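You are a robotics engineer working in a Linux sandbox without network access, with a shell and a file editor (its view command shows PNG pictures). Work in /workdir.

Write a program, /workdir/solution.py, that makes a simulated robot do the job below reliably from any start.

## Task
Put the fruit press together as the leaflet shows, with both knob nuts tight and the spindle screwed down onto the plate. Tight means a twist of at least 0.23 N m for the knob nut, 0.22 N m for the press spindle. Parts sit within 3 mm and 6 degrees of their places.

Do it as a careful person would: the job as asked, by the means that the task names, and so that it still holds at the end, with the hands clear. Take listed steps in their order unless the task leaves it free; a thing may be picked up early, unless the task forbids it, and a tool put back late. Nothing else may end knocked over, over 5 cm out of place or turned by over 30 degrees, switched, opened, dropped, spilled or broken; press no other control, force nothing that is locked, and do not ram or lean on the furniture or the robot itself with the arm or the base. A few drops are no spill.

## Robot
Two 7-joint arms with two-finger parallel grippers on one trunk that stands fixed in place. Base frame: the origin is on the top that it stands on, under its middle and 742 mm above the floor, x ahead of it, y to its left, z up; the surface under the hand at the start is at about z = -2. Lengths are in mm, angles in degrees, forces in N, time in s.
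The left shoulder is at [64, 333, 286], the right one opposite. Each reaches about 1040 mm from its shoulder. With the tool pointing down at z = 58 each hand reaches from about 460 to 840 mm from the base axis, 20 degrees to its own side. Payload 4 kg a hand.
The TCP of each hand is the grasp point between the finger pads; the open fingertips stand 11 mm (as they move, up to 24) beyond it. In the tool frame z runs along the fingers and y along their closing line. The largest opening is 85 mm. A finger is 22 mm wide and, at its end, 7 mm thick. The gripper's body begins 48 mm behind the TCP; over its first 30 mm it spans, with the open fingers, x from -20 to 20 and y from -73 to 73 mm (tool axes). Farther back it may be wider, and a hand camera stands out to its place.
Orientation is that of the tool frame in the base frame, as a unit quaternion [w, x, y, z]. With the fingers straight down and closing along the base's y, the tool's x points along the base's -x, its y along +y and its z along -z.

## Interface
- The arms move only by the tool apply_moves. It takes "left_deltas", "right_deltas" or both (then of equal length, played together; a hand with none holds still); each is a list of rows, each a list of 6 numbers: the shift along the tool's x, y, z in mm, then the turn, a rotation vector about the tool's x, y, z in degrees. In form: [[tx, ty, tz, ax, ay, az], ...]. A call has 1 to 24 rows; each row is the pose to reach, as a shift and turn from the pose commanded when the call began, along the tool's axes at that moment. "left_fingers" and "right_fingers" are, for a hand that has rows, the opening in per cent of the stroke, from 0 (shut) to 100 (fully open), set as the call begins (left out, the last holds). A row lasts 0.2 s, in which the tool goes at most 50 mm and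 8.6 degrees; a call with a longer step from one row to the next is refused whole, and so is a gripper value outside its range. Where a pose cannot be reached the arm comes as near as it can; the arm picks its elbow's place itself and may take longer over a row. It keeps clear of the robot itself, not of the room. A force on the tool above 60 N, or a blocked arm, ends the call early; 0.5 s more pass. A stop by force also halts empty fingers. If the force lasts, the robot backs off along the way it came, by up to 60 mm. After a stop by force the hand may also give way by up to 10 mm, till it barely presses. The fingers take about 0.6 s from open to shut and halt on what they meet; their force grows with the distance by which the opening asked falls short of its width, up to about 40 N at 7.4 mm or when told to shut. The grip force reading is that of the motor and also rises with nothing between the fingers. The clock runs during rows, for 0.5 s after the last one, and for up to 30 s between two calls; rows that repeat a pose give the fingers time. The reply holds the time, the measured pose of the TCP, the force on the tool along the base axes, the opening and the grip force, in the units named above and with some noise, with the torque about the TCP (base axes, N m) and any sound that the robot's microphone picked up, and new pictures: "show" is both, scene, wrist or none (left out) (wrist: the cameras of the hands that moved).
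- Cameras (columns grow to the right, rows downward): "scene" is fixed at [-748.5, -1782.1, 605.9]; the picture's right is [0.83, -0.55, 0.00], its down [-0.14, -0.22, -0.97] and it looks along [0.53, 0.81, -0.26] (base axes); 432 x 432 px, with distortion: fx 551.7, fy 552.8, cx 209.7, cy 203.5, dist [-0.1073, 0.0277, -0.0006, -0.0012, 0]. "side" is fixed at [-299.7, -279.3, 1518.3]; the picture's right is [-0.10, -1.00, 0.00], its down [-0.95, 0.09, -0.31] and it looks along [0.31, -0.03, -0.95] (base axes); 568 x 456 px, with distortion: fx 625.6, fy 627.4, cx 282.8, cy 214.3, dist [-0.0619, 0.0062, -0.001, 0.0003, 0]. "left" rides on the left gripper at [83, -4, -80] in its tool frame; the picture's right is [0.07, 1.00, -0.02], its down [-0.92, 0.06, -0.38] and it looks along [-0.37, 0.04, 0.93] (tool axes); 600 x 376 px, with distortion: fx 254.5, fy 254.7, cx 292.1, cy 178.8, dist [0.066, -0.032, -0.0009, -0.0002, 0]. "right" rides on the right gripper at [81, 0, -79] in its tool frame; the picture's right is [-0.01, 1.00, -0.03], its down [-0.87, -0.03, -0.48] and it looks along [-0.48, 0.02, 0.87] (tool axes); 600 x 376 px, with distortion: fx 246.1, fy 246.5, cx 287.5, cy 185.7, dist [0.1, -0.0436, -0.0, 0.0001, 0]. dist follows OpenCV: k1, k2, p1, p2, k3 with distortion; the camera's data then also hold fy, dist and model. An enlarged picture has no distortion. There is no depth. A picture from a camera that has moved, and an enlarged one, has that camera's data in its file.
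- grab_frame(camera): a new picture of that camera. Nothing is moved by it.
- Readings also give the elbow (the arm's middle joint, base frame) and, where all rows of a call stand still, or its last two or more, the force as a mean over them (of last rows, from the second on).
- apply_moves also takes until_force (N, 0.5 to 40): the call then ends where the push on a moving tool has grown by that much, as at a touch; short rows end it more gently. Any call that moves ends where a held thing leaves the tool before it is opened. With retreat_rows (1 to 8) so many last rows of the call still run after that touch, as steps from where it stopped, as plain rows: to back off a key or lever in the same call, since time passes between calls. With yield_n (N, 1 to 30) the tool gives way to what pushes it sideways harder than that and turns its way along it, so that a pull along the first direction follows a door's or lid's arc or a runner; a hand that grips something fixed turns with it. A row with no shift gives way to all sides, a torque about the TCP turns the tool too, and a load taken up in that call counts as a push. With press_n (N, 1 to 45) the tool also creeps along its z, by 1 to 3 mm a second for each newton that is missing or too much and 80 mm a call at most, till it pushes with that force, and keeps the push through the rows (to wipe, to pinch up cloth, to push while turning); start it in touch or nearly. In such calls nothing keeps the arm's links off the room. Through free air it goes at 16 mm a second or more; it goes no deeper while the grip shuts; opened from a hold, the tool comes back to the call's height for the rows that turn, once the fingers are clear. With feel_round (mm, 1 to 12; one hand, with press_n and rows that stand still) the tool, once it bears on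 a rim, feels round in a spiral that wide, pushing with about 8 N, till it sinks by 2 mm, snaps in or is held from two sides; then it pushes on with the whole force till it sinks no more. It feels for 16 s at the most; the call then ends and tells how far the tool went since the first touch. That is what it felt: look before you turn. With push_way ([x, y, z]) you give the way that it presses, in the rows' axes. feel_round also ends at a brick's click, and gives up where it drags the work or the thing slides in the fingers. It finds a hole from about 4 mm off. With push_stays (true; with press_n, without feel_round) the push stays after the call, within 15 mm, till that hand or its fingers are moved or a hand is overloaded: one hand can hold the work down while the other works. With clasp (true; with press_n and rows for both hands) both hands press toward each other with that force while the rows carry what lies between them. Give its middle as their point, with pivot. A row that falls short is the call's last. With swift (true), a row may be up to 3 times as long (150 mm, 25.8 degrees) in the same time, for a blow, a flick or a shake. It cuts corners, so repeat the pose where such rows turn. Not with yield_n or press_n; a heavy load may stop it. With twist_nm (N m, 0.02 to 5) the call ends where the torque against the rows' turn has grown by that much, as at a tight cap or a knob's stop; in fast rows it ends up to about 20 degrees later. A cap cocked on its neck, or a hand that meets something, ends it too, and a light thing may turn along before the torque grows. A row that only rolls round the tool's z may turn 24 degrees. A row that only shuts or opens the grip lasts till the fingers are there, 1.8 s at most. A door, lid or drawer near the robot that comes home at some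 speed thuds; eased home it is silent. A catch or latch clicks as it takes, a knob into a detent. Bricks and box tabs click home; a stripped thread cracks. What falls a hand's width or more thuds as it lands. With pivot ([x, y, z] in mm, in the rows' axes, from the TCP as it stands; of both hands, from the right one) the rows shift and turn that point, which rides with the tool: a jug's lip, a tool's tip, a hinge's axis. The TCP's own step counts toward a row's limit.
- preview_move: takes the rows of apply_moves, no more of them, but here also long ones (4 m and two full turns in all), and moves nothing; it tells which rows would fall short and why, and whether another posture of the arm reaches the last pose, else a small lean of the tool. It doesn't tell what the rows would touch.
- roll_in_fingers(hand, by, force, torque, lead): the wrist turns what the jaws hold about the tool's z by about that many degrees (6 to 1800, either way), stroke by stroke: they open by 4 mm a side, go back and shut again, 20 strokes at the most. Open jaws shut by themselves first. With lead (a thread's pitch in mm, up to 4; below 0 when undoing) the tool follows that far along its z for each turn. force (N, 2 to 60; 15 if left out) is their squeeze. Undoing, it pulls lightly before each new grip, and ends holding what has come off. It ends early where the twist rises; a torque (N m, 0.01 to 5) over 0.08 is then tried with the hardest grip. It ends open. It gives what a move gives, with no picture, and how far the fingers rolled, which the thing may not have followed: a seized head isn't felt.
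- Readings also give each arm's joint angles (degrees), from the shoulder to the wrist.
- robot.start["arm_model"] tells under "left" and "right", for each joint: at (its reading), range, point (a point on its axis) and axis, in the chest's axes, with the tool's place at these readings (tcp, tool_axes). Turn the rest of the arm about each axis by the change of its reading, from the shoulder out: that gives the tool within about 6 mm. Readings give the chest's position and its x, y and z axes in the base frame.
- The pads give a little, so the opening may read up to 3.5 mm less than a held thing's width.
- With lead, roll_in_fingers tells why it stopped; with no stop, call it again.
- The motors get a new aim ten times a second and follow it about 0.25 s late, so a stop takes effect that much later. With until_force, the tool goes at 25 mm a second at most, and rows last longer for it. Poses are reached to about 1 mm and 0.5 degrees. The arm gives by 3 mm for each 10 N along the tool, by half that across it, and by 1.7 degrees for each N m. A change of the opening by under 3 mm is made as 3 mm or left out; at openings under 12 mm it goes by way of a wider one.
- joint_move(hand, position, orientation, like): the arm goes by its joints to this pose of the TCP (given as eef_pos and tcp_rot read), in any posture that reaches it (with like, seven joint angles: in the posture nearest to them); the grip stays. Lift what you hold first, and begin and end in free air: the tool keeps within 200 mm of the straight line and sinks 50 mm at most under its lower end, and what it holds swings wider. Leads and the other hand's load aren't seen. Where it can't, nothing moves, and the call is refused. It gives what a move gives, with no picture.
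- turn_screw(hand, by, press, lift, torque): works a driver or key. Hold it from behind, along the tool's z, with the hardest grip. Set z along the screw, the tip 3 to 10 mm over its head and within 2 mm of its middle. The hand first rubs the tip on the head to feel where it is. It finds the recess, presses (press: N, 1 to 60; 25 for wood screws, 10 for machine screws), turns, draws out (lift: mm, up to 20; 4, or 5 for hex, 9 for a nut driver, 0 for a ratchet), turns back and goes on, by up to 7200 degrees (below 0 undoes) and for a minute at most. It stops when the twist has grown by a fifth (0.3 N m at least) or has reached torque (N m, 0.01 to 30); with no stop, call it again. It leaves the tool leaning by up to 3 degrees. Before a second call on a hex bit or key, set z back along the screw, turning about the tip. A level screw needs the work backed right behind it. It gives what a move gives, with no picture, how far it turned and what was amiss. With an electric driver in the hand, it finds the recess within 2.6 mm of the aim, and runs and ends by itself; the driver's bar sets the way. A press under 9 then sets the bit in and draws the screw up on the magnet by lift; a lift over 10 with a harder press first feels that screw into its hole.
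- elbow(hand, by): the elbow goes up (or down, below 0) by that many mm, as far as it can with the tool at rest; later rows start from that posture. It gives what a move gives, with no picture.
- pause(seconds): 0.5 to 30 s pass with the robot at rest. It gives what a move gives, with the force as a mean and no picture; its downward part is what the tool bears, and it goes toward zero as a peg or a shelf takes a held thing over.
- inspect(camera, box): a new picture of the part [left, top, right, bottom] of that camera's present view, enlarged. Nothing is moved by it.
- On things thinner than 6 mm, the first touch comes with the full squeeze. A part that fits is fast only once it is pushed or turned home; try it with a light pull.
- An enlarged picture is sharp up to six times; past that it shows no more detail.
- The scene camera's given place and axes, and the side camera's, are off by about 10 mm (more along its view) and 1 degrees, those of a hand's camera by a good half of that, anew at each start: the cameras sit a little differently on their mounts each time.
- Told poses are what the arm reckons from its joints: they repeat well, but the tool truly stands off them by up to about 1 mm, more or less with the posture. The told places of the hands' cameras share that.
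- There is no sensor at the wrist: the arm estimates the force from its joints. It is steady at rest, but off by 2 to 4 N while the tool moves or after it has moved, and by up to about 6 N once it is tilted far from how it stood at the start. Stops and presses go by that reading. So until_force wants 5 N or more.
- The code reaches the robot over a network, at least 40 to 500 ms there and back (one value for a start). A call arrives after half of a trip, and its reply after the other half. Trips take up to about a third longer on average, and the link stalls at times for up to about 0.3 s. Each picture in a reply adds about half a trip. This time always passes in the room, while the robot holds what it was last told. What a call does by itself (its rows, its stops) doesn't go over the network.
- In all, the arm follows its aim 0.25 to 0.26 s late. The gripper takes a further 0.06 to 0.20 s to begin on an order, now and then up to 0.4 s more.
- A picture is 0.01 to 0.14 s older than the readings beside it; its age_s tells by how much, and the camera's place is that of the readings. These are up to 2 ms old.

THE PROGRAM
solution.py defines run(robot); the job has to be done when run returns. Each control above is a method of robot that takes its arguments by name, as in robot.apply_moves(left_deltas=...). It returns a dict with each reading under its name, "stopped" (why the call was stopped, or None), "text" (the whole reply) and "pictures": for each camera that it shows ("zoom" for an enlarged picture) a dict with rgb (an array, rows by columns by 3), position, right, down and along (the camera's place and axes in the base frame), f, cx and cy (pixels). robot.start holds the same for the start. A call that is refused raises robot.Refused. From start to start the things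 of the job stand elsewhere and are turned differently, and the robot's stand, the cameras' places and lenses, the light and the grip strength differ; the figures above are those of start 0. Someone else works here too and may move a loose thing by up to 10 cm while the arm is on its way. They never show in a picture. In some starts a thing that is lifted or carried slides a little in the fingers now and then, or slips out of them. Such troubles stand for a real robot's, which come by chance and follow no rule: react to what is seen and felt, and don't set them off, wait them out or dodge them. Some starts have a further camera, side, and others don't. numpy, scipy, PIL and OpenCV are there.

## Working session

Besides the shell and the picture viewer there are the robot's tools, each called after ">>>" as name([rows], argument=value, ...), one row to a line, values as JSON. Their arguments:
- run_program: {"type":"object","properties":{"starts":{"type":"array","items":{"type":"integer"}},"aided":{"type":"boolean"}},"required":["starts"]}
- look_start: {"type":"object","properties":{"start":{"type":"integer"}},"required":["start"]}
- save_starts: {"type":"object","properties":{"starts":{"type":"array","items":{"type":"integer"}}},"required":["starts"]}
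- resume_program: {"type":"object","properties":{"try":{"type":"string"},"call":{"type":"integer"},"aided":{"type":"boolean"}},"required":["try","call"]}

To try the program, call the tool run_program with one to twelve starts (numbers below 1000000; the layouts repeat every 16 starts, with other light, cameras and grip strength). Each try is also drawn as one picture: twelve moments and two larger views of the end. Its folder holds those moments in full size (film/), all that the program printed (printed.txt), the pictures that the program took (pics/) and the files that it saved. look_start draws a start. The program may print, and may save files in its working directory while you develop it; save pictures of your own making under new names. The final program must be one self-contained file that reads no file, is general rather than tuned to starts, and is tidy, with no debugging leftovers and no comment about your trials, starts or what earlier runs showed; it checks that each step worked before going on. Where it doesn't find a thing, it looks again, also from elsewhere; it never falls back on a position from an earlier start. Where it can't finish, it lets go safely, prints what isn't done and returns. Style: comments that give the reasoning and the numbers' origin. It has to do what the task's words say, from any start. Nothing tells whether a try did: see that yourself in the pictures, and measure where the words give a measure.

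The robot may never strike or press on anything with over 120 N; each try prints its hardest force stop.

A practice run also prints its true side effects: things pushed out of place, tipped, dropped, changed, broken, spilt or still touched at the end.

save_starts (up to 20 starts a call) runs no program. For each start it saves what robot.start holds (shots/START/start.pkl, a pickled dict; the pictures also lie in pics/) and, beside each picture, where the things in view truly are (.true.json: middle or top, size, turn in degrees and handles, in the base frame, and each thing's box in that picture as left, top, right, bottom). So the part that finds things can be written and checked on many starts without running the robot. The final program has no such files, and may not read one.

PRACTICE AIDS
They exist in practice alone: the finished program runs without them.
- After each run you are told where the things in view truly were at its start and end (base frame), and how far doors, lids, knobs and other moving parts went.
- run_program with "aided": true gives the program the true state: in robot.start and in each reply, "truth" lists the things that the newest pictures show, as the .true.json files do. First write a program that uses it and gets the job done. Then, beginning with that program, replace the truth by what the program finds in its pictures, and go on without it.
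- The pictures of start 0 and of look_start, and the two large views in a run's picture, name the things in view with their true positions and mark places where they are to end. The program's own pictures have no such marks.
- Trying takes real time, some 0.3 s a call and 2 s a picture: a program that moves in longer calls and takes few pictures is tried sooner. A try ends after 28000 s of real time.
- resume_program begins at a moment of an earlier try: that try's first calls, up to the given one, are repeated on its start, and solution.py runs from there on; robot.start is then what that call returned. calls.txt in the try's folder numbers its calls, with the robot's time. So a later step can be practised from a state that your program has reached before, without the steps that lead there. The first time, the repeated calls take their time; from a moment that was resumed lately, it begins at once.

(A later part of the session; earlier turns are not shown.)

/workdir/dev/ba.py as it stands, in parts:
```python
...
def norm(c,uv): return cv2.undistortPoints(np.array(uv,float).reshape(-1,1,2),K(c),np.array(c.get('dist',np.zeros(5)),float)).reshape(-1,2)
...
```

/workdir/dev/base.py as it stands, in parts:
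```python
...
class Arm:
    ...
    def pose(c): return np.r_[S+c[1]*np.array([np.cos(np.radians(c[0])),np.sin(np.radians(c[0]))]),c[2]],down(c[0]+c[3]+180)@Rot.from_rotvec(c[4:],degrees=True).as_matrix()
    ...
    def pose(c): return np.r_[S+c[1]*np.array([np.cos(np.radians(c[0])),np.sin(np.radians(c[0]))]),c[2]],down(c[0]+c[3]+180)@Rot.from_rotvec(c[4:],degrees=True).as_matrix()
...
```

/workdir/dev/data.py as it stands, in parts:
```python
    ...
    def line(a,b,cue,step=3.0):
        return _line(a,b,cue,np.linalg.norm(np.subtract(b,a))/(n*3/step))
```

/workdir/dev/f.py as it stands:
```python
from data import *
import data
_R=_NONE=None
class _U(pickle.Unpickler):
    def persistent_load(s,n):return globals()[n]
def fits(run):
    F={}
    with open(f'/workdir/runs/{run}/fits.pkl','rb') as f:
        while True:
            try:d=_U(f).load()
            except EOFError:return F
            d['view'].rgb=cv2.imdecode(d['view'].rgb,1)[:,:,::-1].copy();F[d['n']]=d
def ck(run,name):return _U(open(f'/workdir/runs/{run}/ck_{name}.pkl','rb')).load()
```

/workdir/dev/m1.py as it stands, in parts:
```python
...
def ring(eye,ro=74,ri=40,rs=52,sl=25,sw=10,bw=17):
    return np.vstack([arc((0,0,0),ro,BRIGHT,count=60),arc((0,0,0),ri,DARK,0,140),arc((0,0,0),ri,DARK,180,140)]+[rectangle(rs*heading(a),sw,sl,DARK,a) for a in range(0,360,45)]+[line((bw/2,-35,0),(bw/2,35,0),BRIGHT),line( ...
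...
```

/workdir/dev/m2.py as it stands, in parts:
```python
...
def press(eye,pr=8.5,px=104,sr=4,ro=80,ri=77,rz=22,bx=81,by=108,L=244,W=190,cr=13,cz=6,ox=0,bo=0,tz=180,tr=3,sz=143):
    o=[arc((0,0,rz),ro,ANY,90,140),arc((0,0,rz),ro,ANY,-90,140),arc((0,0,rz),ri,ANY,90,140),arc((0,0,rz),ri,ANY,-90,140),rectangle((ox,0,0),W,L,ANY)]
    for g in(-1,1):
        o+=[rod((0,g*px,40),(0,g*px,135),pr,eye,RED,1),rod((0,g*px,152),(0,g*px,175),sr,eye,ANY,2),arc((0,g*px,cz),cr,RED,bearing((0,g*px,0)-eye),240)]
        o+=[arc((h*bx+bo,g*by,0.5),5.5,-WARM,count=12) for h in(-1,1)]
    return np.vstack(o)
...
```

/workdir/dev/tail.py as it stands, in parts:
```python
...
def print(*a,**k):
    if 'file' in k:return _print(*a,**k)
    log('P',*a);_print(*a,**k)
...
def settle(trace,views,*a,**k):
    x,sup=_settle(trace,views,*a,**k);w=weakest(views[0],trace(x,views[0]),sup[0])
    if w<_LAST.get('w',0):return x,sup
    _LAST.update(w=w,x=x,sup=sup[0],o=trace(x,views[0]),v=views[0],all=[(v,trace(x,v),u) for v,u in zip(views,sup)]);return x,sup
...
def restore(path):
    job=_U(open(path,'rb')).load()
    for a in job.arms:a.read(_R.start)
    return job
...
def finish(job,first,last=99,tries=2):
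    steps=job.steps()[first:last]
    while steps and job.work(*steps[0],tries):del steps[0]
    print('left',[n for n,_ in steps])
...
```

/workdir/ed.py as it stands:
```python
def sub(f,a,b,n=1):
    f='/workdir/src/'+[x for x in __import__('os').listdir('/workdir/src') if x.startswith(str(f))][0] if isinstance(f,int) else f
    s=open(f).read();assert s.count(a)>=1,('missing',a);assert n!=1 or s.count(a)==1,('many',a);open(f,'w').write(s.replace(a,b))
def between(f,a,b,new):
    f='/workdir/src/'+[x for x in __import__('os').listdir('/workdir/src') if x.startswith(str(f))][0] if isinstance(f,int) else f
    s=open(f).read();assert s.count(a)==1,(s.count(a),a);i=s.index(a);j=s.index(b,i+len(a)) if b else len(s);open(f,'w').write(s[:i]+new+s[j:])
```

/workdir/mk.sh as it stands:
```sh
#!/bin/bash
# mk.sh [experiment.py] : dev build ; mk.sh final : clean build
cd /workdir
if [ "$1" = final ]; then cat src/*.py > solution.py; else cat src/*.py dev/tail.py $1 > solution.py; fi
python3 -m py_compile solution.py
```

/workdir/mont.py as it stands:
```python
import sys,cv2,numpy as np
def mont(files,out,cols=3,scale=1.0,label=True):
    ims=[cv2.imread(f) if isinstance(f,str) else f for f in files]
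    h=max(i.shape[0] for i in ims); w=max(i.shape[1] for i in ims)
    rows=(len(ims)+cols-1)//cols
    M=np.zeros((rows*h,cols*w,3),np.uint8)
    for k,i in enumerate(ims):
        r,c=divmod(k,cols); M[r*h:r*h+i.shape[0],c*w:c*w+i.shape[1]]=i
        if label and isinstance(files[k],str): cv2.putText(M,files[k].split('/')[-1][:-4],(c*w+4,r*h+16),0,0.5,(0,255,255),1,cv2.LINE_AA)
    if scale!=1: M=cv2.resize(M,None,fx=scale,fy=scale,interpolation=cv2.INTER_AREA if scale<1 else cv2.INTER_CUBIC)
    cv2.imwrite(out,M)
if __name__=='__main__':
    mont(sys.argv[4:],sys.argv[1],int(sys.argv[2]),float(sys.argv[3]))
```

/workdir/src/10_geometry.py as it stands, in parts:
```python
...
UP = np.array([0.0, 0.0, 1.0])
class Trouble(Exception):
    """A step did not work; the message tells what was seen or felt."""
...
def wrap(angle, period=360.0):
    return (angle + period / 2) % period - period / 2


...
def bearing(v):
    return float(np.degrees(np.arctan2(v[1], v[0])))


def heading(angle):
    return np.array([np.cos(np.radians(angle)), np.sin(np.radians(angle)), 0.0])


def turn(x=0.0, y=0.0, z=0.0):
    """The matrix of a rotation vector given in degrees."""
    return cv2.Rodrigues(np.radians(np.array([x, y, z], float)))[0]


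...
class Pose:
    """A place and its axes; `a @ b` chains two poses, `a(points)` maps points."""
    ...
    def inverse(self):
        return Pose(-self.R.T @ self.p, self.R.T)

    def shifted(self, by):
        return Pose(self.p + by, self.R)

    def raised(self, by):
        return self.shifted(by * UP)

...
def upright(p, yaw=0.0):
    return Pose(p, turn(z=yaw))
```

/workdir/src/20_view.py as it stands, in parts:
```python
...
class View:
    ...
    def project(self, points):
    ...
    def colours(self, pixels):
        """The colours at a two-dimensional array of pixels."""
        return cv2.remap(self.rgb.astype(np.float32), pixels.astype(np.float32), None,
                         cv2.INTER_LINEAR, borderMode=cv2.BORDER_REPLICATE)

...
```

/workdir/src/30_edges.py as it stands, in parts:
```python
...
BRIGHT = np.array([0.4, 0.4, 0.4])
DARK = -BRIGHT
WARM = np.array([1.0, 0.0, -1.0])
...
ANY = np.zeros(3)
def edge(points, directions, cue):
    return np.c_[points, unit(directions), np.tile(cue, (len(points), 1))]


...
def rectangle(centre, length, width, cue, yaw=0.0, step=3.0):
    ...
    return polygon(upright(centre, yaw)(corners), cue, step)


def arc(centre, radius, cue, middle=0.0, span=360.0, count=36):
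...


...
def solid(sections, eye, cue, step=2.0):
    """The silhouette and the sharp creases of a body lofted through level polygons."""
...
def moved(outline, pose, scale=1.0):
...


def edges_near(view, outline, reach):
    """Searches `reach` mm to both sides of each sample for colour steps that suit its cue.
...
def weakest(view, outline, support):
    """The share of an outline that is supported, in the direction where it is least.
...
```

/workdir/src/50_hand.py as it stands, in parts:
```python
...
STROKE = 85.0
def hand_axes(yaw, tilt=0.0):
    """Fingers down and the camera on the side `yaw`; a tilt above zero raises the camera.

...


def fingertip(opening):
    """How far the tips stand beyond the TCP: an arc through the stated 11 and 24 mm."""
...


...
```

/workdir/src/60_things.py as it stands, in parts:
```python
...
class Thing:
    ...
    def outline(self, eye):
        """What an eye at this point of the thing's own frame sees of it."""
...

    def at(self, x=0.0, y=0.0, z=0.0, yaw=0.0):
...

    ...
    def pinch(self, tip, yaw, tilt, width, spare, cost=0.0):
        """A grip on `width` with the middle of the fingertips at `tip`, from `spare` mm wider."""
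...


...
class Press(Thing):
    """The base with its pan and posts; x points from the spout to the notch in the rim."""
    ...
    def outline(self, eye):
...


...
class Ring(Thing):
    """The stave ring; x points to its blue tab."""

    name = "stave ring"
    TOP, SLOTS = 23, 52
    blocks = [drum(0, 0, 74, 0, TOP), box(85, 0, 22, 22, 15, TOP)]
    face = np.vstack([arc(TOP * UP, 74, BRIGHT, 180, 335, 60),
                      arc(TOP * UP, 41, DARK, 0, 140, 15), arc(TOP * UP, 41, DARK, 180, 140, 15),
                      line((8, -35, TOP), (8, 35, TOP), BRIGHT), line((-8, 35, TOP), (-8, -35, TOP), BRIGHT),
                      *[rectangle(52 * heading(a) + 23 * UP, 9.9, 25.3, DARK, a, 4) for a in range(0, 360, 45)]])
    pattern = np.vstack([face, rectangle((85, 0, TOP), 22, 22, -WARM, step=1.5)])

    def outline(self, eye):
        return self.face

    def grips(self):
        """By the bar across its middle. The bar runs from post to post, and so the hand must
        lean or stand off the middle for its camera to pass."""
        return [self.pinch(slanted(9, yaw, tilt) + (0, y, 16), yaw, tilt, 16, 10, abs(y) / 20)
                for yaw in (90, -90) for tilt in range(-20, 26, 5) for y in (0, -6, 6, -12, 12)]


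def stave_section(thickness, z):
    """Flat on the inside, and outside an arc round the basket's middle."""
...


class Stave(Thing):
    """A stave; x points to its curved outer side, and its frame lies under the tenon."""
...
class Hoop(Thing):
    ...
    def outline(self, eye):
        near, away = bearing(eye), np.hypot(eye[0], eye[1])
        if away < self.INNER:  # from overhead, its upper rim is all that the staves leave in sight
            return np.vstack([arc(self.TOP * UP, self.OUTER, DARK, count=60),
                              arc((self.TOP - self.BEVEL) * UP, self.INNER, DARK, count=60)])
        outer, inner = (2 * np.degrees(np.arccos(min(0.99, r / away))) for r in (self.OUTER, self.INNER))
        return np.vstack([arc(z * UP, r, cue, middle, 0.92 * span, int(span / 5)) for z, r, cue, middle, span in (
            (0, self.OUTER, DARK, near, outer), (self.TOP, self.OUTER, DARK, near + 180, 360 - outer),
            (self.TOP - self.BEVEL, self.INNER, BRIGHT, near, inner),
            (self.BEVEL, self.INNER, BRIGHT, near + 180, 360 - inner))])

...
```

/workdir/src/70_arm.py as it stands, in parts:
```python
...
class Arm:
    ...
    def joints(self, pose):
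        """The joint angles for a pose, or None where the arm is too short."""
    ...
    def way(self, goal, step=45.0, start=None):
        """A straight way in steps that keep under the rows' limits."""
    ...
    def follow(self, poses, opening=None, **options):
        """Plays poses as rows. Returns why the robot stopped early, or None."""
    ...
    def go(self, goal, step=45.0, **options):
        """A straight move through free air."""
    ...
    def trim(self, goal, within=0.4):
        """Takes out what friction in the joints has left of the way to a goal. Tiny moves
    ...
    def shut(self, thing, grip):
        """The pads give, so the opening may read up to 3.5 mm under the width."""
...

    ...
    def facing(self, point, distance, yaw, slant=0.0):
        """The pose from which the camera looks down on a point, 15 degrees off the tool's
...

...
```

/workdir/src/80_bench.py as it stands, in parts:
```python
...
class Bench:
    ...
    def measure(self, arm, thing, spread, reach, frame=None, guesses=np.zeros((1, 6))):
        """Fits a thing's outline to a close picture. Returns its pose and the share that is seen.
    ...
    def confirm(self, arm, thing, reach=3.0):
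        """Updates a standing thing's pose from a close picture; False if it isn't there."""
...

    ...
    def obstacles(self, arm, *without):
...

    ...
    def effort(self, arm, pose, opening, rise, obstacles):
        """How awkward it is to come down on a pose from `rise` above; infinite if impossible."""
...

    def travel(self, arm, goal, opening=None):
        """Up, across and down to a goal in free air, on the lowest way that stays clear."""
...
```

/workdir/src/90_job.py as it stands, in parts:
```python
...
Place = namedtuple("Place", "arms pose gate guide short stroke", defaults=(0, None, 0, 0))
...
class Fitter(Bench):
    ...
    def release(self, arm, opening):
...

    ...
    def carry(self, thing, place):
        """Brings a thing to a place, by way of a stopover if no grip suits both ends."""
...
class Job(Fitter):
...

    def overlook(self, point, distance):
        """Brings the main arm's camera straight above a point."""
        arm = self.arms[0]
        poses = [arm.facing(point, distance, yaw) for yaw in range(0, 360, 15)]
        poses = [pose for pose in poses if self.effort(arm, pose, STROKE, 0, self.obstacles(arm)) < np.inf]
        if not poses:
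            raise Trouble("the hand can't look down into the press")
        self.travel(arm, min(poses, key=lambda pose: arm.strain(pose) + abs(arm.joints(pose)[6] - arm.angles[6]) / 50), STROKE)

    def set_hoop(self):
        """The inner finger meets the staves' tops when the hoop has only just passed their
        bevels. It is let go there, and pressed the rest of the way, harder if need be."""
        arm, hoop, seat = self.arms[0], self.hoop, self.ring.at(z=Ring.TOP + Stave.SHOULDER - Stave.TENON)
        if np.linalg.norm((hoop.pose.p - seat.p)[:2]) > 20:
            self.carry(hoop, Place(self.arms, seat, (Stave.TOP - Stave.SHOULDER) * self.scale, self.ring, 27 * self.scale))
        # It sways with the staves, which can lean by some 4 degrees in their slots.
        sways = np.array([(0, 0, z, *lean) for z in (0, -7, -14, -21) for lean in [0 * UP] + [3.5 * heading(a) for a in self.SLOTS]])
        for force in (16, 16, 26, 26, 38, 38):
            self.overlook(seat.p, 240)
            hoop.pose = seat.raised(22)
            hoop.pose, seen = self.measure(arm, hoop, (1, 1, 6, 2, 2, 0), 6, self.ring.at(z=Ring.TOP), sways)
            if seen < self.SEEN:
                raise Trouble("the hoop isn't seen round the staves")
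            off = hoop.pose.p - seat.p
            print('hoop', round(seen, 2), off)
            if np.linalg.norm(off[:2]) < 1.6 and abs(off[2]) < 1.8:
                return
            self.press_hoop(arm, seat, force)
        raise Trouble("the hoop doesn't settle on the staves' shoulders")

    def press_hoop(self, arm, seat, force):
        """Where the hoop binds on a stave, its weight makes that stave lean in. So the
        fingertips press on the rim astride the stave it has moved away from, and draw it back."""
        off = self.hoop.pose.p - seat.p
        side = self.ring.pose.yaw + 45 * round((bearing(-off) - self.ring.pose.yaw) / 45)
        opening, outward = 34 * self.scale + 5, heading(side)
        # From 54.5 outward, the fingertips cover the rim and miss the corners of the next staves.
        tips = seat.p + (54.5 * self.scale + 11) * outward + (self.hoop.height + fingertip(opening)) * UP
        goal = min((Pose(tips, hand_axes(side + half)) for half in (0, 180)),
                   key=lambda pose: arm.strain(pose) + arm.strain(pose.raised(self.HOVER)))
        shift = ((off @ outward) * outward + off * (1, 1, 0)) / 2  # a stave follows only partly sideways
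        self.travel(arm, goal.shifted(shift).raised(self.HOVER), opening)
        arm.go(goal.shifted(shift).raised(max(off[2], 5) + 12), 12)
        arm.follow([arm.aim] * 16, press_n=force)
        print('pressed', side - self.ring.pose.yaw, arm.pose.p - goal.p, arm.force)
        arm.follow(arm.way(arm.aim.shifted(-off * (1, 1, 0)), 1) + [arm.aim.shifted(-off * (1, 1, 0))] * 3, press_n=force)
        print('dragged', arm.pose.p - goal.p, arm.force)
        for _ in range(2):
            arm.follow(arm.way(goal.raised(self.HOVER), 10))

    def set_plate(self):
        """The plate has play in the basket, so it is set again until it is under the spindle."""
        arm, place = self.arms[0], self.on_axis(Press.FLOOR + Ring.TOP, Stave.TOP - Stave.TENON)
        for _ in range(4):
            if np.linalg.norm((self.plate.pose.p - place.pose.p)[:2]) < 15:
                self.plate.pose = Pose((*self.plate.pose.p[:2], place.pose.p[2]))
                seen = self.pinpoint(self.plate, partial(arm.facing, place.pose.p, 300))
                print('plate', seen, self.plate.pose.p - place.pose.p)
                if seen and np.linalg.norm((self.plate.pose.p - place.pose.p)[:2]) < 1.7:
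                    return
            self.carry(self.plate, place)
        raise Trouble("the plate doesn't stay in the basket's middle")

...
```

View /workdir/v/a.png

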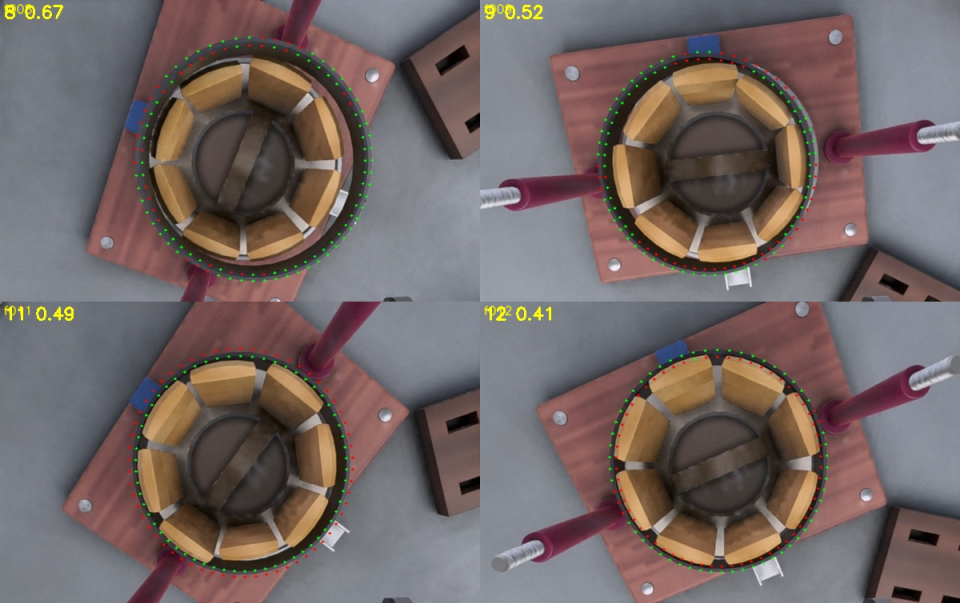

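```bash
cd /workdir && cat dev/data.py | head -20; cat > dev/g1.py <<'E'
from f import *
F=fits('036_start2')
Hoop.outline=lambda self,eye:arc(self.TOP * UP, self.OUTER, DARK, count=90)
sways = np.array([(0, 0, z, *lean) for z in (0, -7, -14, -21) for lean in [0 * UP] + [3.5 * heading(a) for a in range(0,360,45)]])
ims=[]
for n in (8,9,10,11,12):
    d=F[n];v=d['view'];ring=[t for t in d['things'] if t.name=='stave ring'][0];s=ring.scale
    h=d['thing'];seat=ring.at(z=90);h.pose=seat.raised(22);frame=ring.at(z=23)
    ch=lambda x:frame @ Pose(x[:3], turn(*x[3:])) @ frame.inverse()
    o=moved(h.outline(0),h.pose,s);R=[]
    for g in sways:
        x,(su,)=settle(lambda x,_:moved(o,ch(g+x)),[v],(2,2,6,3,3,0),6)
        R.append((weakest(v,moved(o,ch(g+x)),su),ch(g+x)@h.pose))
    w,p=max(R,key=lambda r:r[0]);t=[t for t in d['truth'] if t['name']=='iron hoop'][0]
    print(n,round(w,2),sum(r[0]>w-0.05 for r in R),p.p-seat.p,round(p.lean,1),'true-fit',t['centre']-p(11.1*s*UP),t['tilt'])
    tr=[t for t in d['truth'] if t['name']=='stave ring']
    o=moved(np.vstack([arc(23 * UP, 41, ANY, 0, 140, 30), arc(23 * UP, 41, ANY, 180, 140, 30),line((8, -35, 23), (8, 35, 23), ANY,2), line((-8, 35, 23), (-8, -35, 23), ANY,2)]),Pose(),s)
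    x,(su,)=settle(lambda x,_:moved(o,ring.pose@upright(x[:3],x[3])),[v],(2,2,0.3,2),5)
    p=ring.pose@upright(x[:3],x[3]);print('   ring',x,round(weakest(v,moved(o,p),su),2),tr and (tr[0]['centre']-p(s*np.array([11,0,11.5])),wrap(tr[0]['yaw']-90-p.yaw,90)))
    c=v.project(ring.at(z=23).p).astype(int);im=v.rgb[c[1]-110:c[1]+110,c[0]-110:c[0]+110,::-1];ims.append(cv2.resize(cv2.convertScaleAbs(im,alpha=2.2),None,fx=2,fy=2))
cv2.imwrite('/workdir/v/a.png',np.hstack([ims[0],ims[4]]))
E
cd dev && python3 g1.py
```

```text
import glob,pickle,os,sys,json,time
src=''.join(open(f).read() for f in sorted(glob.glob('/workdir/src/*.py')))
exec(compile(src,'src','exec'))
sys.path.append('/workdir')
from mont import mont
np.set_printoptions(suppress=True,precision=2,linewidth=200)
def load(run):
    L=pickle.load(open(f'{run}/log.pkl','rb'))
    for c in L:
        if c['rgb'].ndim<3:c['rgb']=cv2.imdecode(c['rgb'],1)
    return L
SUR={int(r.split('start')[1]):r for r in glob.glob('/workdir/runs/00[89]_start*')}
def mounts(k,force=False):
    f=f'/workdir/dev/mount{k}.npy'
    if force or not os.path.exists(f):
        L=load(SUR[k]);M=[]
        for a in('left','right'):
            t=time.time();V=[View(c,Pose(),Pose(c['p'],c['R'])) for c in L if c['arm']==a]
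            m,n=calibrate(V);M.append(np.r_[m.p,turn_vector(m.R)]);print(k,a,M[-1],n,round(time.time()-t,1))
        np.save(f,M)
8 0.74 3 [-5.82  0.19 13.29] 3.8 true-fit [0.2  0.83 7.41] 4
   ring [ 0.6  -0.65 -0.04 -0.46] 0.51 (array([-0.13,  0.82,  1.49]), -0.27461353831034785)
9 0.67 4 [-1.17  6.52 -3.91] 3.7 true-fit [0.12 1.96 5.61] 7
   ring [-0.59  1.82  0.01 -0.32] 0.6 (array([0.59, 1.15, 1.43]), 0.5905683361405636)
10 0.98 2 [-0.92  6.24 -9.69] 4.1 true-fit [-0.17  0.16  8.4 ] 5
   ring [ 0.76  1.94 -0.02  1.08] 0.61 (array([0.19, 1.02, 1.46]), 0.19222457013279381)
11 0.98 6 [-1.77  1.66 -6.04] 2.1 true-fit [-0.26  0.2   7.72] 2
   ring [ 0.83  1.82 -0.01  0.8 ] 0.56 (array([0.16, 1.2 , 1.45]), 0.4643197218854027)
12 0.83 10 [-0.54  1.46  0.58] 1.4 true-fit [0.25 0.4  1.11] 0
   ring [ 0.67  1.54 -0.05  1.15] 0.72 (array([0.35, 1.39, 1.49]), 0.12256453369323594)
```

View /workdir/v/a.png

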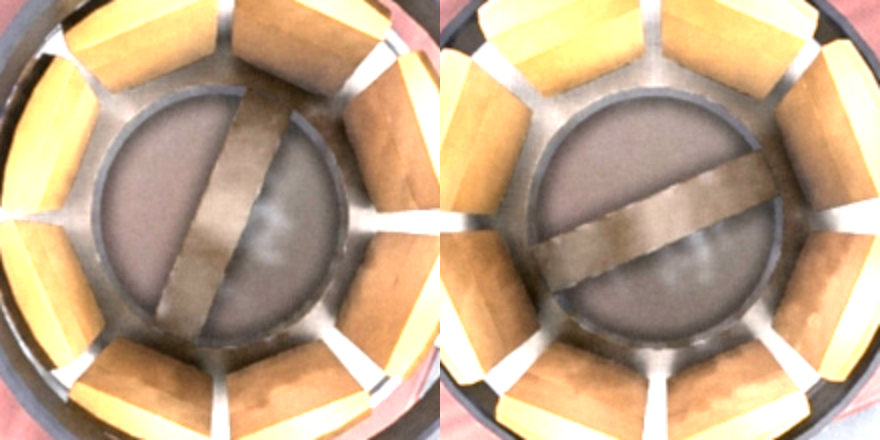

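```bash
cd /workdir && cat > dev/g2.py <<'E'
from f import *
F=fits('036_start2');ims=[]
for n in (8,12):
    d=F[n];v=d['view'];s=d['thing'].scale;t=[t for t in d['truth'] if t['name']=='iron hoop'][0]
    p=Pose(t['centre']-d['pose'].R[:,2]*11.1*s,d['pose'].R)
    A=np.radians(np.arange(0,360,0.4));Rr=np.arange(52,67,0.1)
    P=np.stack([Rr[:,None]*np.cos(A),Rr[:,None]*np.sin(A),22.2+0*Rr[:,None]*A],-1)*s
    px=v.project(p(P).reshape(-1,3)).reshape(len(Rr),-1,2)
    im=np.clip(v.colours(px)*1.5,0,255).astype(np.uint8)[:,:,::-1].copy()
    for r in (59,60.5,62.15):im[int((r-52)*10),::25]=(0,255,0)
    ims.append(im)
cv2.imwrite('/workdir/v/a.png',np.vstack(ims))
E
cd dev && python3 g2.py; ls ../runs/024_start2/f*.jpg | tail -12; grep -n "pin \|CHECK" ../runs/024_start2/log.txt | tail -8 | cut -c1-200
```

```text
../runs/024_start2/f147.jpg
../runs/024_start2/f148.jpg
../runs/024_start2/f149.jpg
../runs/024_start2/f150.jpg
../runs/024_start2/f151.jpg
../runs/024_start2/f152.jpg
../runs/024_start2/f153.jpg
../runs/024_start2/f154.jpg
../runs/024_start2/f155.jpg
../runs/024_start2/f156.jpg
../runs/024_start2/f157.jpg
../runs/024_start2/f158.jpg
1016:[872 2411s]   pin 144 iron hoop [0.32 0.26] x [ 0.63 -3.8  -1.59  0.1   0.04] at [384.61 218.73 110.55]
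1041:[893 2475s]   pin 146 iron hoop [0.3  0.26] x [ 0.91 -3.72 -1.05  0.22  0.09] at [384.61 218.73 110.55]
1068:[915 2542s]   pin 148 iron hoop [0.26 0.31] x [ 0.69 -3.86 -1.38  0.1  -0.  ] at [384.61 218.73 110.55]
1093:[936 2606s]   pin 150 iron hoop [0.32 0.32] x [ 0.63 -3.85 -1.74  0.2  -0.01] at [384.61 218.73 110.55]
1118:[957 2670s]   pin 152 iron hoop [0.3  0.28] x [ 0.85 -3.71 -1.01  0.22  0.09] at [384.61 218.73 110.55]
1143:[978 2735s]   pin 154 iron hoop [0.32 0.29] x [ 0.48 -3.72 -2.14  0.11 -0.  ] at [384.61 218.73 110.55]
1168:[999 2799s]   pin 156 iron hoop [0.32 0.28] x [ 0.63 -3.73 -1.49  0.12  0.11] at [384.61 218.73 110.55]
1193:[1020 2863s]   pin 158 iron hoop [0.26 0.27] x [ 0.96 -3.8  -1.06  0.02  0.06] at [384.61 218.73 110.55]
```

View /workdir/v/a.png

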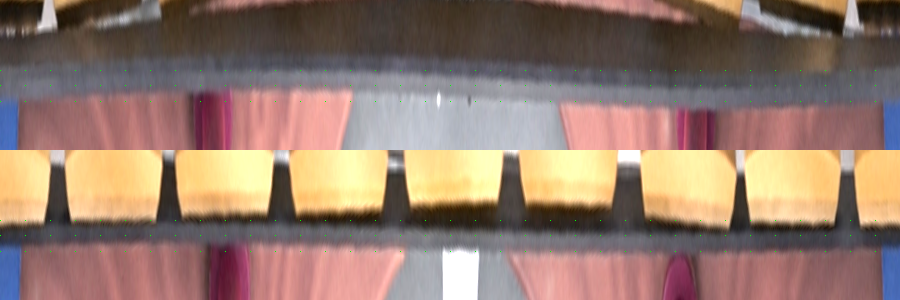

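```bash
cd /workdir && python3 - <<'E'
from ed import *
sub(60,"""            return np.vstack([arc(self.TOP * UP, self.OUTER, DARK, count=60),
                              arc((self.TOP - self.BEVEL) * UP, self.INNER, DARK, count=60)])""",
"""            return np.vstack([arc(self.TOP * UP, self.OUTER, -WARM, count=60),
                              arc(self.TOP * UP, self.INNER + self.BEVEL, DARK, count=60)])""")
E
sed -i '/^Hoop.outline/d' dev/g1.py; sed -i 's/h.outline(0)/h.outline(200*UP)/; s/(2,2,6,3,3,0)/(1,1,6,2,2,0)/' dev/g1.py; cd dev; python3 g1.py | grep -v ring; grep -n "83\b" ../src/60_things.py; ls ../runs | tail -16 | tr '\n' ' '
```

```text
8 0.65 12 [-5.52  0.18 19.05] 3.3 true-fit [-0.19  0.85  1.65] 4
9 0.55 6 [-1.2   6.46  2.13] 3.9 true-fit [-0.02  1.93 -0.43] 7
10 0.76 1 [-0.91  6.09 -3.17] 4.0 true-fit [-0.28  0.29  1.88] 5
11 0.83 28 [-1.75  1.61  0.33] 1.4 true-fit [-0.42  0.29  1.35] 2
12 0.7 29 [-0.42  1.46  0.14] 1.1 true-fit [0.22 0.48 1.54] 0
135:    TENON, SHOULDER, TOP = 18, 83, 118
140:        body = [stave_section(*level) for level in ((15.6, 18), (15.6, 83), (11, 83), (11, 108), (6.5, 118))]
025_start2 026_start2 027_start2 028_start2 029_start2 030_start2 031_start2 032_start2 033_start2 034_start2 035_start2 036_start2 037_start2 038_start2 039_start2 040_start2 
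```

```bash
cd /workdir && cat > dev/g3.py <<'E'
from f import *
F=fits('024_start2');R={}
for n,d in F.items():
    if d['thing'].name!='stave' or d['seen']<0.45:continue
    v=d['view'];t=d['thing'];p=d['pose']
    for sh in (82,83,84,85,86):
        eye=p.inverse()(v.eye.p)/t.scale
        body = [stave_section(*level) for level in ((15.6, 18), (15.6, sh), (11, sh), (11, 108), (6.5, 118))]
        o=solid(body,eye,WARM,1.5);o=o[np.abs(o[:,2]-sh)<1e-6]
        if len(o)<10 or eye[0]<20:continue
        _,_,off,st=edges_near(v,moved(o,p,t.scale),2)
        R.setdefault(sh,[]).append(((st*(np.abs(off)<0.25)).max(1)>0.3).mean())
print({k:(len(v),round(np.mean(v),2)) for k,v in R.items()})
E
cd dev; python3 g3.py
```

```text
{}
```

```bash
cd /workdir && sed -i "s/ or eye\[0\]<20//; s/F=fits('024_start2');R={}/F={**fits('024_start2'),**{k+1000:v for k,v in fits('024_start1').items()}};R={}/; s/len(o)<10/len(o)<4/" dev/g3.py; cd dev; python3 g3.py; cd ..; grep "fit.* stave " runs/024_start2/log.txt | grep -v ring | cut -c1-150 | sed -n 1,14p; python3 mont.py v/a.png 4 0.5 runs/024_start2/f0{14,15,16,17,19,21,22,23}.jpg
```

```text
{82: (79, np.float64(0.19)), 83: (79, np.float64(0.24)), 84: (79, np.float64(0.29)), 85: (79, np.float64(0.29)), 86: (79, np.float64(0.25))}
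[80 238s]   fit 16 stave  0.69 198 x [-1.32 -0.42  0.17  0.    0.   -1.39] at [174.43  27.05   1.8 ] yaw -43.4 lean 0.0
[82 241s]   fit 17 stave  0.60 191 x [-0.18  0.08  0.07  0.    0.   -0.55] at [174.35  27.23   1.87] yaw -43.9 lean 0.0
[86 248s]   fit 18 stave HELD 0.51 205 x [-0.48 -0.34 -0.25 -0.06  0.31  0.04] at [175.09  27.35  61.72] yaw -44.0 lean 0.3
[90 258s]   fit 19 stave HELD 0.64 203 x [ 0.09 -0.36  0.15  0.17  0.18 -0.05] at [435.21 205.19  70.57] yaw -9.2 lean 0.4
[93 260s]   fit 21 stave HELD 0.65 196 x [-0.35 -0.17  0.24 -0.22 -0.11  0.14] at [435.19 206.26  49.13] yaw -9.3 lean 0.3
[95 264s]   fit 22 stave HELD 0.77 194 x [0.18 0.18 0.12 0.18 0.01 0.03] at [435.25 205.96  27.41] yaw -9.4 lean 0.2
[98 269s]   fit 23 stave  0.88 235 x [-0.32 -0.92  0.08  0.    0.    0.45] at [434.85 205.66  27.85] yaw -9.0 lean 0.0
[101 277s]   fit 24 stave  0.82 229 x [-0.03  0.87  0.53  0.    0.   -1.99] at [199.77 132.42   2.16] yaw 136.0 lean 0.0
[103 280s]   fit 25 stave  0.77 223 x [ 0.21 -0.11  0.51  0.    0.   -0.17] at [199.7  132.65   2.67] yaw 135.8 lean 0.0
[107 288s]   fit 26 stave HELD 0.43 198 x [ 0.01 -0.26 -0.19 -0.02 -0.57  0.59] at [199.21 132.83  62.91] yaw 135.4 lean 0.7
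[111 296s]   fit 27 stave HELD 0.67 206 x [-0.06  0.34  0.08 -0.03  0.48  0.2 ] at [394.66 262.97  69.53] yaw 80.9 lean 0.5
[114 298s]   fit 29 stave HELD 0.59 203 x [-0.19 -0.04 -0.25  0.08  0.31 -0.15] at [394.33 263.84  48.81] yaw 81.0 lean 0.2
[119 308s]   fit 30 stave HELD 0.71 191 x [ 0.32 -0.04  0.16 -0.03 -0.01  0.02] at [393.77 263.2   28.37] yaw 80.1 lean 0.3
[122 312s]   fit 31 stave  0.80 229 x [ 0.16 -0.06 -0.01  0.    0.   -0.16] at [393.72 263.24  28.33] yaw 79.9 lean 0.0
```

View /workdir/v/a.png

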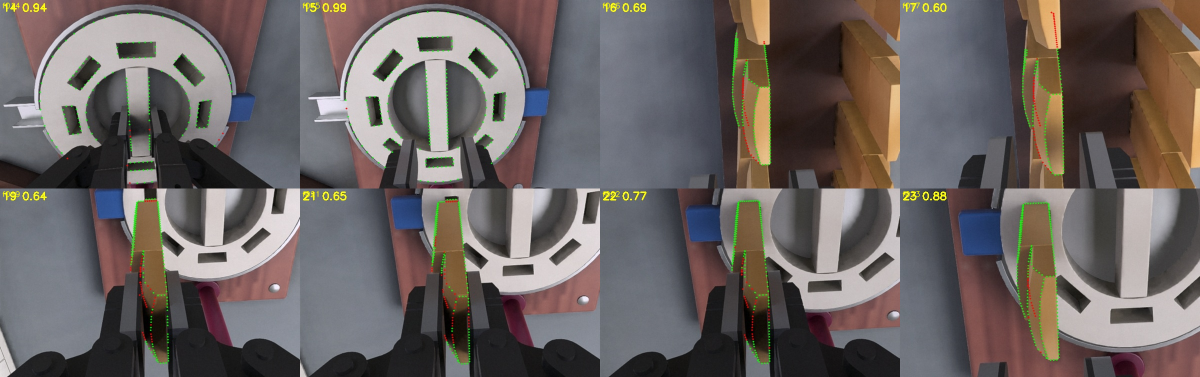

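```bash
cd /workdir && python3 - <<'E'
from ed import *
sub(60,"TENON, SHOULDER, TOP = 18, 83, 118","TENON, SHOULDER, TOP = 18, 85, 118")
sub(60,"(15.6, 83), (11, 83)","(15.6, 85), (11, 85)")
between(60,"    face = np.vstack([arc(TOP * UP, 74, BRIGHT","    def grips(self):",'''    hole = np.vstack([arc(TOP * UP, 41, DARK, 0, 140, 20), arc(TOP * UP, 41, DARK, 180, 140, 20),
                      line((8, -35, TOP), (8, 35, TOP), BRIGHT), line((-8, 35, TOP), (-8, -35, TOP), BRIGHT)])
    face = np.vstack([hole, arc(TOP * UP, 74, BRIGHT, 180, 335, 60),
                      *[rectangle(52 * heading(a) + 23 * UP, 9.9, 25.3, DARK, a, 4) for a in range(0, 360, 45)]])
    pattern = np.vstack([face, rectangle((85, 0, TOP), 22, 22, -WARM, step=1.5)])
    filled = False  # the staves leave only its hole in sight, and that in their shade

    def outline(self, eye):
        return edge(self.hole[:, :3], self.hole[:, 3:6], ANY) if self.filled else self.face

''')
between(90,"    def set_hoop(self):","    def set_plate(self):",'''    def set_hoop(self):
        """The inner finger meets the staves' tops when the hoop has only just passed their
        bevels. It is let go there, and pressed the rest of the way, harder if need be."""
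        arm, hoop, ring = self.arms[0], self.hoop, self.ring
        level = Ring.TOP + Stave.SHOULDER - Stave.TENON
        if np.linalg.norm((hoop.pose.p - ring.pose.p)[:2]) > 20:
            self.carry(hoop, Place(self.arms, ring.at(z=level), (Stave.TOP - Stave.SHOULDER) * self.scale, None, 25 * self.scale))
        # It sways with the staves, which can lean by some 4 degrees in their slots.
        sways = np.array([(0, 0, z, *lean) for z in (0, -7, -14, -21) for lean in [0 * UP] + [3.5 * heading(a) for a in self.SLOTS]])
        ring.filled, middle = True, self.press.at(z=Press.FLOOR)
        for force in (16, 22, 28, 34, 40, 40, 40, 40):
            self.overlook(ring.at(z=level).p, 260)
            self.confirm(arm, ring, 4)
            hoop.pose = ring.at(z=level).raised(21)
            hoop.pose, seen = self.measure(arm, hoop, (1, 1, 6, 2, 2, 0), 6, ring.at(z=Ring.TOP), sways)
            if seen < self.SEEN:
                raise Trouble("the hoop isn't seen round the staves")
            off = hoop.pose.p - ring.at(z=level).p
            astray = max(np.linalg.norm((thing.pose.p - middle.p)[:2]) for thing in (ring, hoop))
            print('hoop', round(seen, 2), off, ring.pose.p - middle.p, round(ring.pose.yaw - middle.yaw, 1))
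            if abs(off[2]) > 1.8 or np.linalg.norm(off[:2]) > 4:
                self.press_hoop(arm, ring.at(z=level), force)
            elif astray > 1.3:
                self.centre_basket(arm, middle.raised(level * self.scale))
            else:
                return
        raise Trouble("the hoop doesn't settle on the staves' shoulders")

    def press_hoop(self, arm, seat, force):
        """Where the hoop binds on a stave, its weight makes that stave lean in. So the
        fingertips press on the rim astride the stave it has moved away from, and draw it back."""
        off = (self.hoop.pose.p - seat.p) * (1, 1, 0)
        side = self.ring.pose.yaw + 45 * round((bearing(-off) - self.ring.pose.yaw) / 45)
        opening, outward = 34 * self.scale + 5, heading(side)
        # From 54.5 outward, the fingertips cover the rim and miss the corners of the next staves.
        tips = seat.p + (54.5 * self.scale + 11) * outward + (self.hoop.height + fingertip(opening)) * UP
        goal = self.handiest(arm, [Pose(tips, hand_axes(side + half)) for half in (0, 180)], opening)
        shift = ((off @ outward) * outward + off) / 2  # a stave follows only partly sideways
        high = max(self.hoop.pose.p[2] - seat.p[2], 0) + 0.6 * np.linalg.norm(off)  # it tips as the stave leans
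        self.travel(arm, goal.shifted(shift).raised(self.HOVER), opening)
        arm.go(goal.shifted(shift).raised(high + 8), 12)
        drawn = goal.raised(max(high - 10, 0))
        arm.follow(arm.way(goal.shifted(shift).raised(high - 1), 2) + arm.way(drawn, 1, goal.shifted(shift).raised(high - 1))
                   + arm.way(goal.raised(-0.3 * force), 1, drawn), until_force=force)
        print('pressed', side - self.ring.pose.yaw, arm.pose.p - goal.p, arm.force)
        for _ in range(2):
            arm.follow(arm.way(goal.raised(self.HOVER), 10))

    def centre_basket(self, arm, seat):
        """Pinching a stave against the hoop draws both to the hand's middle and stands the stave
        upright. Two staves at right angles, clear of the posts, so centre the whole basket."""
        for first in (45, 135):
            grips = [self.hoop.pinch(55.1 * heading(a) + 4 * UP, a + side, 0, 14.2, 14)
                     for a in (first, first + 180) for side in (90, -90)]
            goal = self.handiest(arm, [seat @ grip.pose for grip in grips], grips[0].opening)
            self.travel(arm, goal.raised(self.HOVER), grips[0].opening)
            arm.go(goal, 5, until_force=self.TOUCH)
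            arm.trim(goal)
            arm.shut(self.hoop, grips[0])
            print('pinched', arm.pose.p - goal.p, arm.opening, arm.force)
            self.release(arm, grips[0].opening)

''')
between(90,"    def overlook(self","    def set_hoop(self):",'''    def handiest(self, arm, poses, opening):
        """The one of these poses that the arm takes most easily from where it is."""
        costs = [self.effort(arm, pose, opening, 0, self.obstacles(arm, self.hoop, *self.staves)) for pose in poses]
        if min(costs) == np.inf:
            raise Trouble("the hand has no room over the press")
        return poses[np.argmin([cost if cost == np.inf else cost + abs(arm.joints(pose)[6] - arm.angles[6]) / 50
                                for cost, pose in zip(costs, poses)])]

    def overlook(self, point, distance):
        """Brings the main arm's camera straight above a point."""
        arm = self.arms[0]
        self.travel(arm, self.handiest(arm, [arm.facing(point, distance, yaw) for yaw in range(0, 360, 15)], STROKE), STROKE)

''')
E
cat > dev/h.py <<'E'
def tr(robot,job,s):
    arm=job.arms[0];r=robot.grab_frame(camera=arm.name);c=job.press.at(z=26).p
    T=r['truth'];h=[t for t in T if t['name']=='iron hoop'];g=[t for t in T if t['name']=='stave ring']
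    st=sorted((round((bearing(np.array(t['centre'])-c)-job.ring.pose.yaw)%360/45)%8,round(np.linalg.norm((t['centre']-c)[:2])-55.3*job.scale),t['tilt'],round(t['centre'][2]-c[2]-65*job.scale)) for t in T if t['name']=='stave')
    print(s,h and ((h[0]['centre']-c-(90+11.1)*job.scale*UP).round(1).tolist(),h[0]['tilt']),g and ((g[0]['centre']-upright(c,g[0]['yaw']+90)(job.scale*np.array((11,0,11.5)))).round(1).tolist(),round(wrap(g[0]['yaw']-job.press.pose.yaw,90),1)),len(st),' '.join(f'{a}:{b}/{t}'+(f'/z{z}' if abs(z)>1 else '') for a,b,t,z in st if t>1 or abs(z)>1))
def spy(robot,job):
    global print
    p=print
    def q(*a,**k):
        p(*a,**k)
        if a and isinstance(a[0],str) and a[0] in('hoop','pressed','pinched','plate'):tr(robot,job,'   true')
    print=q
E
cat dev/h.py > dev/x.py; cat >> dev/x.py <<'E'
def main(robot):
    job=restore('/workdir/runs/024_start2/ck_hoop.pkl');job.press.pose=job.press.pose.raised(-job.scale)
    spy(robot,job);finish(job,10,99,1)
E
./mk.sh dev/x.py
```

```text
(no output)
```

>>> resume_program(try="024_start2", call=260, aided=true)

```text
start 2: the program ran to its end; ended at 793 s after 123 calls; force stops 0; side effects: none; picture: runs/041_start2/film.png
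truly, at the start (base frame, mm): stave ring middle [361.0, 482.0, 10.0], turned -93.0 degrees; stave middle [199.0, 136.0, 59.0], turned 47.0 degrees; stave middle [166.0, 101.0, 59.0], turned 47.0 degrees; stave middle [133.0, 66.0, 59.0], turned 50.0 degrees; stave middle [100.0, 31.0, 59.0], turned 42.0 degrees; stave middle [242.0, 95.0, 59.0], turned -133.0 degrees; stave middle [209.0, 60.0, 59.0], turned -133.0 degrees; stave middle [176.0, 25.0, 59.0], turned -133.0 degrees; stave middle [144.0, -10.0, 59.0], turned -133.0 degrees; iron hoop middle [334.0, -195.0, 9.0], turned -114.0 degrees; pressing plate middle [521.0, 636.0, 48.0], turned -102.0 degrees; cross beam middle [194.0, 442.0, 14.0], turned -97.0 degrees; knob nut middle [238.0, 705.0, 8.0], turned -90.0 degrees; knob nut middle [430.0, 670.0, 8.0], turned -83.0 degrees; press spindle middle [498.0, -45.0, 51.0], turned 33.0 degrees; spindle block middle [498.0, -45.0, 19.0], turned -115.0 degrees
truly, at the end (base frame, mm): stave ring middle [397.0, 212.0, 35.0], turned -101.0 degrees; stave middle [396.0, 266.0, 85.0], turned -11.0 degrees; stave middle [357.0, 258.0, 85.0], turned 33.0 degrees; stave middle [336.0, 224.0, 85.0], turned 81.0 degrees; stave middle [345.0, 187.0, 86.0], turned 124.0 degrees; stave middle [378.0, 166.0, 86.0], turned 169.0 degrees; stave middle [416.0, 174.0, 86.0], turned -146.0 degrees; stave middle [438.0, 205.0, 85.0], turned -101.0 degrees; stave middle [430.0, 244.0, 85.0], turned -56.0 degrees; iron hoop middle [389.0, 221.0, 121.0], turned -87.0 degrees; pressing plate middle [521.0, 636.0, 48.0], turned -102.0 degrees; cross beam middle [194.0, 442.0, 14.0], turned -97.0 degrees; knob nut middle [238.0, 705.0, 8.0], turned -90.0 degrees; knob nut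 middle [430.0, 670.0, 8.0], turned -83.0 degrees; press spindle middle [498.0, -45.0, 51.0], turned 33.0 degrees; spindle block middle [498.0, -45.0, 19.0], turned -115.0 degrees
hoop 0.65 [-7.99  1.63 18.53] [ 1.04 -0.63 -0.64] -1.6
   true ([-7.8, 2.1, 18.8], 4) ([0.9, 0.1, 0.5], -2.0) 8 0:-3/5 1:-2/4 7:-3/4
pressed 0.0 [-0.03  0.28 -4.9 ] [ 1.2 -0.1  1.4]
   true ([-3.8, 7.1, 5.8], 7) ([0.9, 0.1, 0.5], -2.0) 8 0:-2/4 6:-4/4 7:-4/5
hoop 0.68 [-3.96  5.81  4.13] [ 0.86 -0.38 -0.62] -1.7
   true ([-3.8, 6.1, 5.8], 7) ([0.9, 0.1, 0.5], -2.0) 8 0:-2/4 6:-4/4 7:-4/5
pressed -45.0 [ 1.72 -0.53  0.28] [ 0.4  1.5 14.1]
   true ([1.2, 3.1, 2.8], 3) ([0.9, 0.1, 0.5], -2.0) 8 6:-1/2
hoop 0.51 [1.08 5.24 4.45] [ 1.21 -0.43 -0.61] -1.9
   true ([3.2, 7.1, 0.8], 1) ([0.9, 0.1, 0.5], -2.0) 8 5:-4/4 6:-4/5 7:-3/4
pressed -90.0 [-0.09  0.48 -8.62] [ 2.   1.2 -0.1]
   true ([3.2, 7.1, 0.8], 1) ([0.9, 0.1, 0.5], -2.0) 8 5:-4/4 6:-4/5 7:-3/4
hoop 0.51 [1.24 5.44 4.03] [ 1.06 -0.67 -0.63] -1.6
   true ([3.2, 7.1, 0.8], 1) ([0.9, 0.1, 0.5], -2.0) 8 5:-4/4 6:-4/5 7:-3/4
pressed -90.0 [ -0.15   0.09 -10.21] [ 2.1 -0.1 -0.4]
   true ([3.2, 7.1, 0.8], 1) ([0.9, 0.1, 0.5], -2.0) 8 5:-4/4 6:-4/5 7:-3/4
hoop 0.53 [1.16 5.28 4.46] [ 1.44 -0.51 -0.68] -2.0
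   true ([3.2, 7.1, 0.8], 1) ([0.9, 0.1, 0.5], -2.0) 8 5:-4/4 6:-4/5 7:-3/4
pressed -90.0 [  0.2   -0.06 -12.46] [2.1 0.1 2.6]
   true ([3.2, 7.1, 0.8], 1) ([0.9, 0.1, 0.5], -2.0) 8 5:-4/4 6:-4/5 7:-3/4
hoop 0.51 [1.14 5.41 4.24] [ 1.25 -0.57 -0.71] -2.1
   true ([3.2, 7.1, 0.8], 1) ([0.9, 0.1, 0.5], -2.0) 8 5:-4/4 6:-4/5 7:-3/4
pressed -90.0 [  0.23   0.07 -11.52] [ 1.4  2.3 -0.7]
   true ([3.2, 7.1, 0.8], 1) ([0.9, 0.1, 0.5], -2.0) 8 5:-4/4 6:-4/5 7:-3/4
hoop 0.53 [1.12 5.43 4.22] [ 1.01 -0.77 -0.78] -1.8
   true ([3.2, 7.1, 0.8], 1) ([0.9, 0.1, 0.5], -2.0) 8 5:-4/4 6:-4/5 7:-3/4
pressed -90.0 [  0.41   0.05 -12.46] [2.3 1.4 0.5]
   true ([3.2, 7.1, 0.8], 1) ([0.9, 0.1, 0.5], -2.0) 8 5:-4/4 6:-4/5 7:-3/4
hoop 0.53 [1.13 5.43 4.33] [ 1.13 -0.67 -0.8 ] -1.8
   true ([3.2, 7.1, 0.8], 1) ([0.9, 0.1, 0.5], -2.0) 8 5:-4/4 6:-4/5 7:-3/4
pressed -90.0 [  0.36  -0.25 -11.44] [2.8 0.4 1.6]
   true ([3.2, 7.1, 0.8], 1) ([0.9, 0.1, 0.5], -2.0) 8 5:-4/4 6:-4/5 7:-3/4
Trouble with the hoop: the hoop doesn't settle on the staves' shoulders
left ['the hoop', 'the plate', 'the beam', 'knob nut 1', 'knob nut 2', 'the spindle']
```

```bash
cd /workdir && python3 - <<'E'
from ed import *
between(90,"            if abs(off[2]) > 1.8 or np.linalg.norm(off[:2]) > 4:","        raise Trouble(\"the hoop doesn't settle",'''            if abs(off[2]) < 1.8 and astray < 1.3:
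                return
            if off[2] > 1.5:
                self.press_hoop(arm, ring.at(z=level), force)
            self.centre_basket(arm, middle.raised(level * self.scale), bearing(-off) - middle.yaw)
''')
between(90,"        drawn = goal.raised(max(high - 10, 0))","        print('pressed'",'''        arm.follow(arm.way(goal.shifted(shift).raised(-0.3 * force), 1.5), until_force=force)
''')
sub(90,"arm.follow(arm.way(goal.raised(self.HOVER), 10))","arm.follow(arm.way(goal.shifted(shift).raised(self.HOVER), 10))")
between(90,"    def centre_basket(self","            goal = self.handiest(arm, [seat",'''    def centre_basket(self, arm, seat, side):
        """Pinching a stave against the hoop draws both to the hand's middle and stands the stave
        upright. Two staves at right angles, clear of the posts, so centre the whole basket."""
        for slot in sorted(self.SLOTS[4:], key=lambda slot: abs(wrap(slot - side)))[:2]:
            grips = [self.hoop.pinch(55.1 * heading(slot) + 4 * UP, slot + half, 0, 14.2, 26) for half in (90, -90)]
''')
E
./mk.sh dev/x.py
```

```text
(no output)
```

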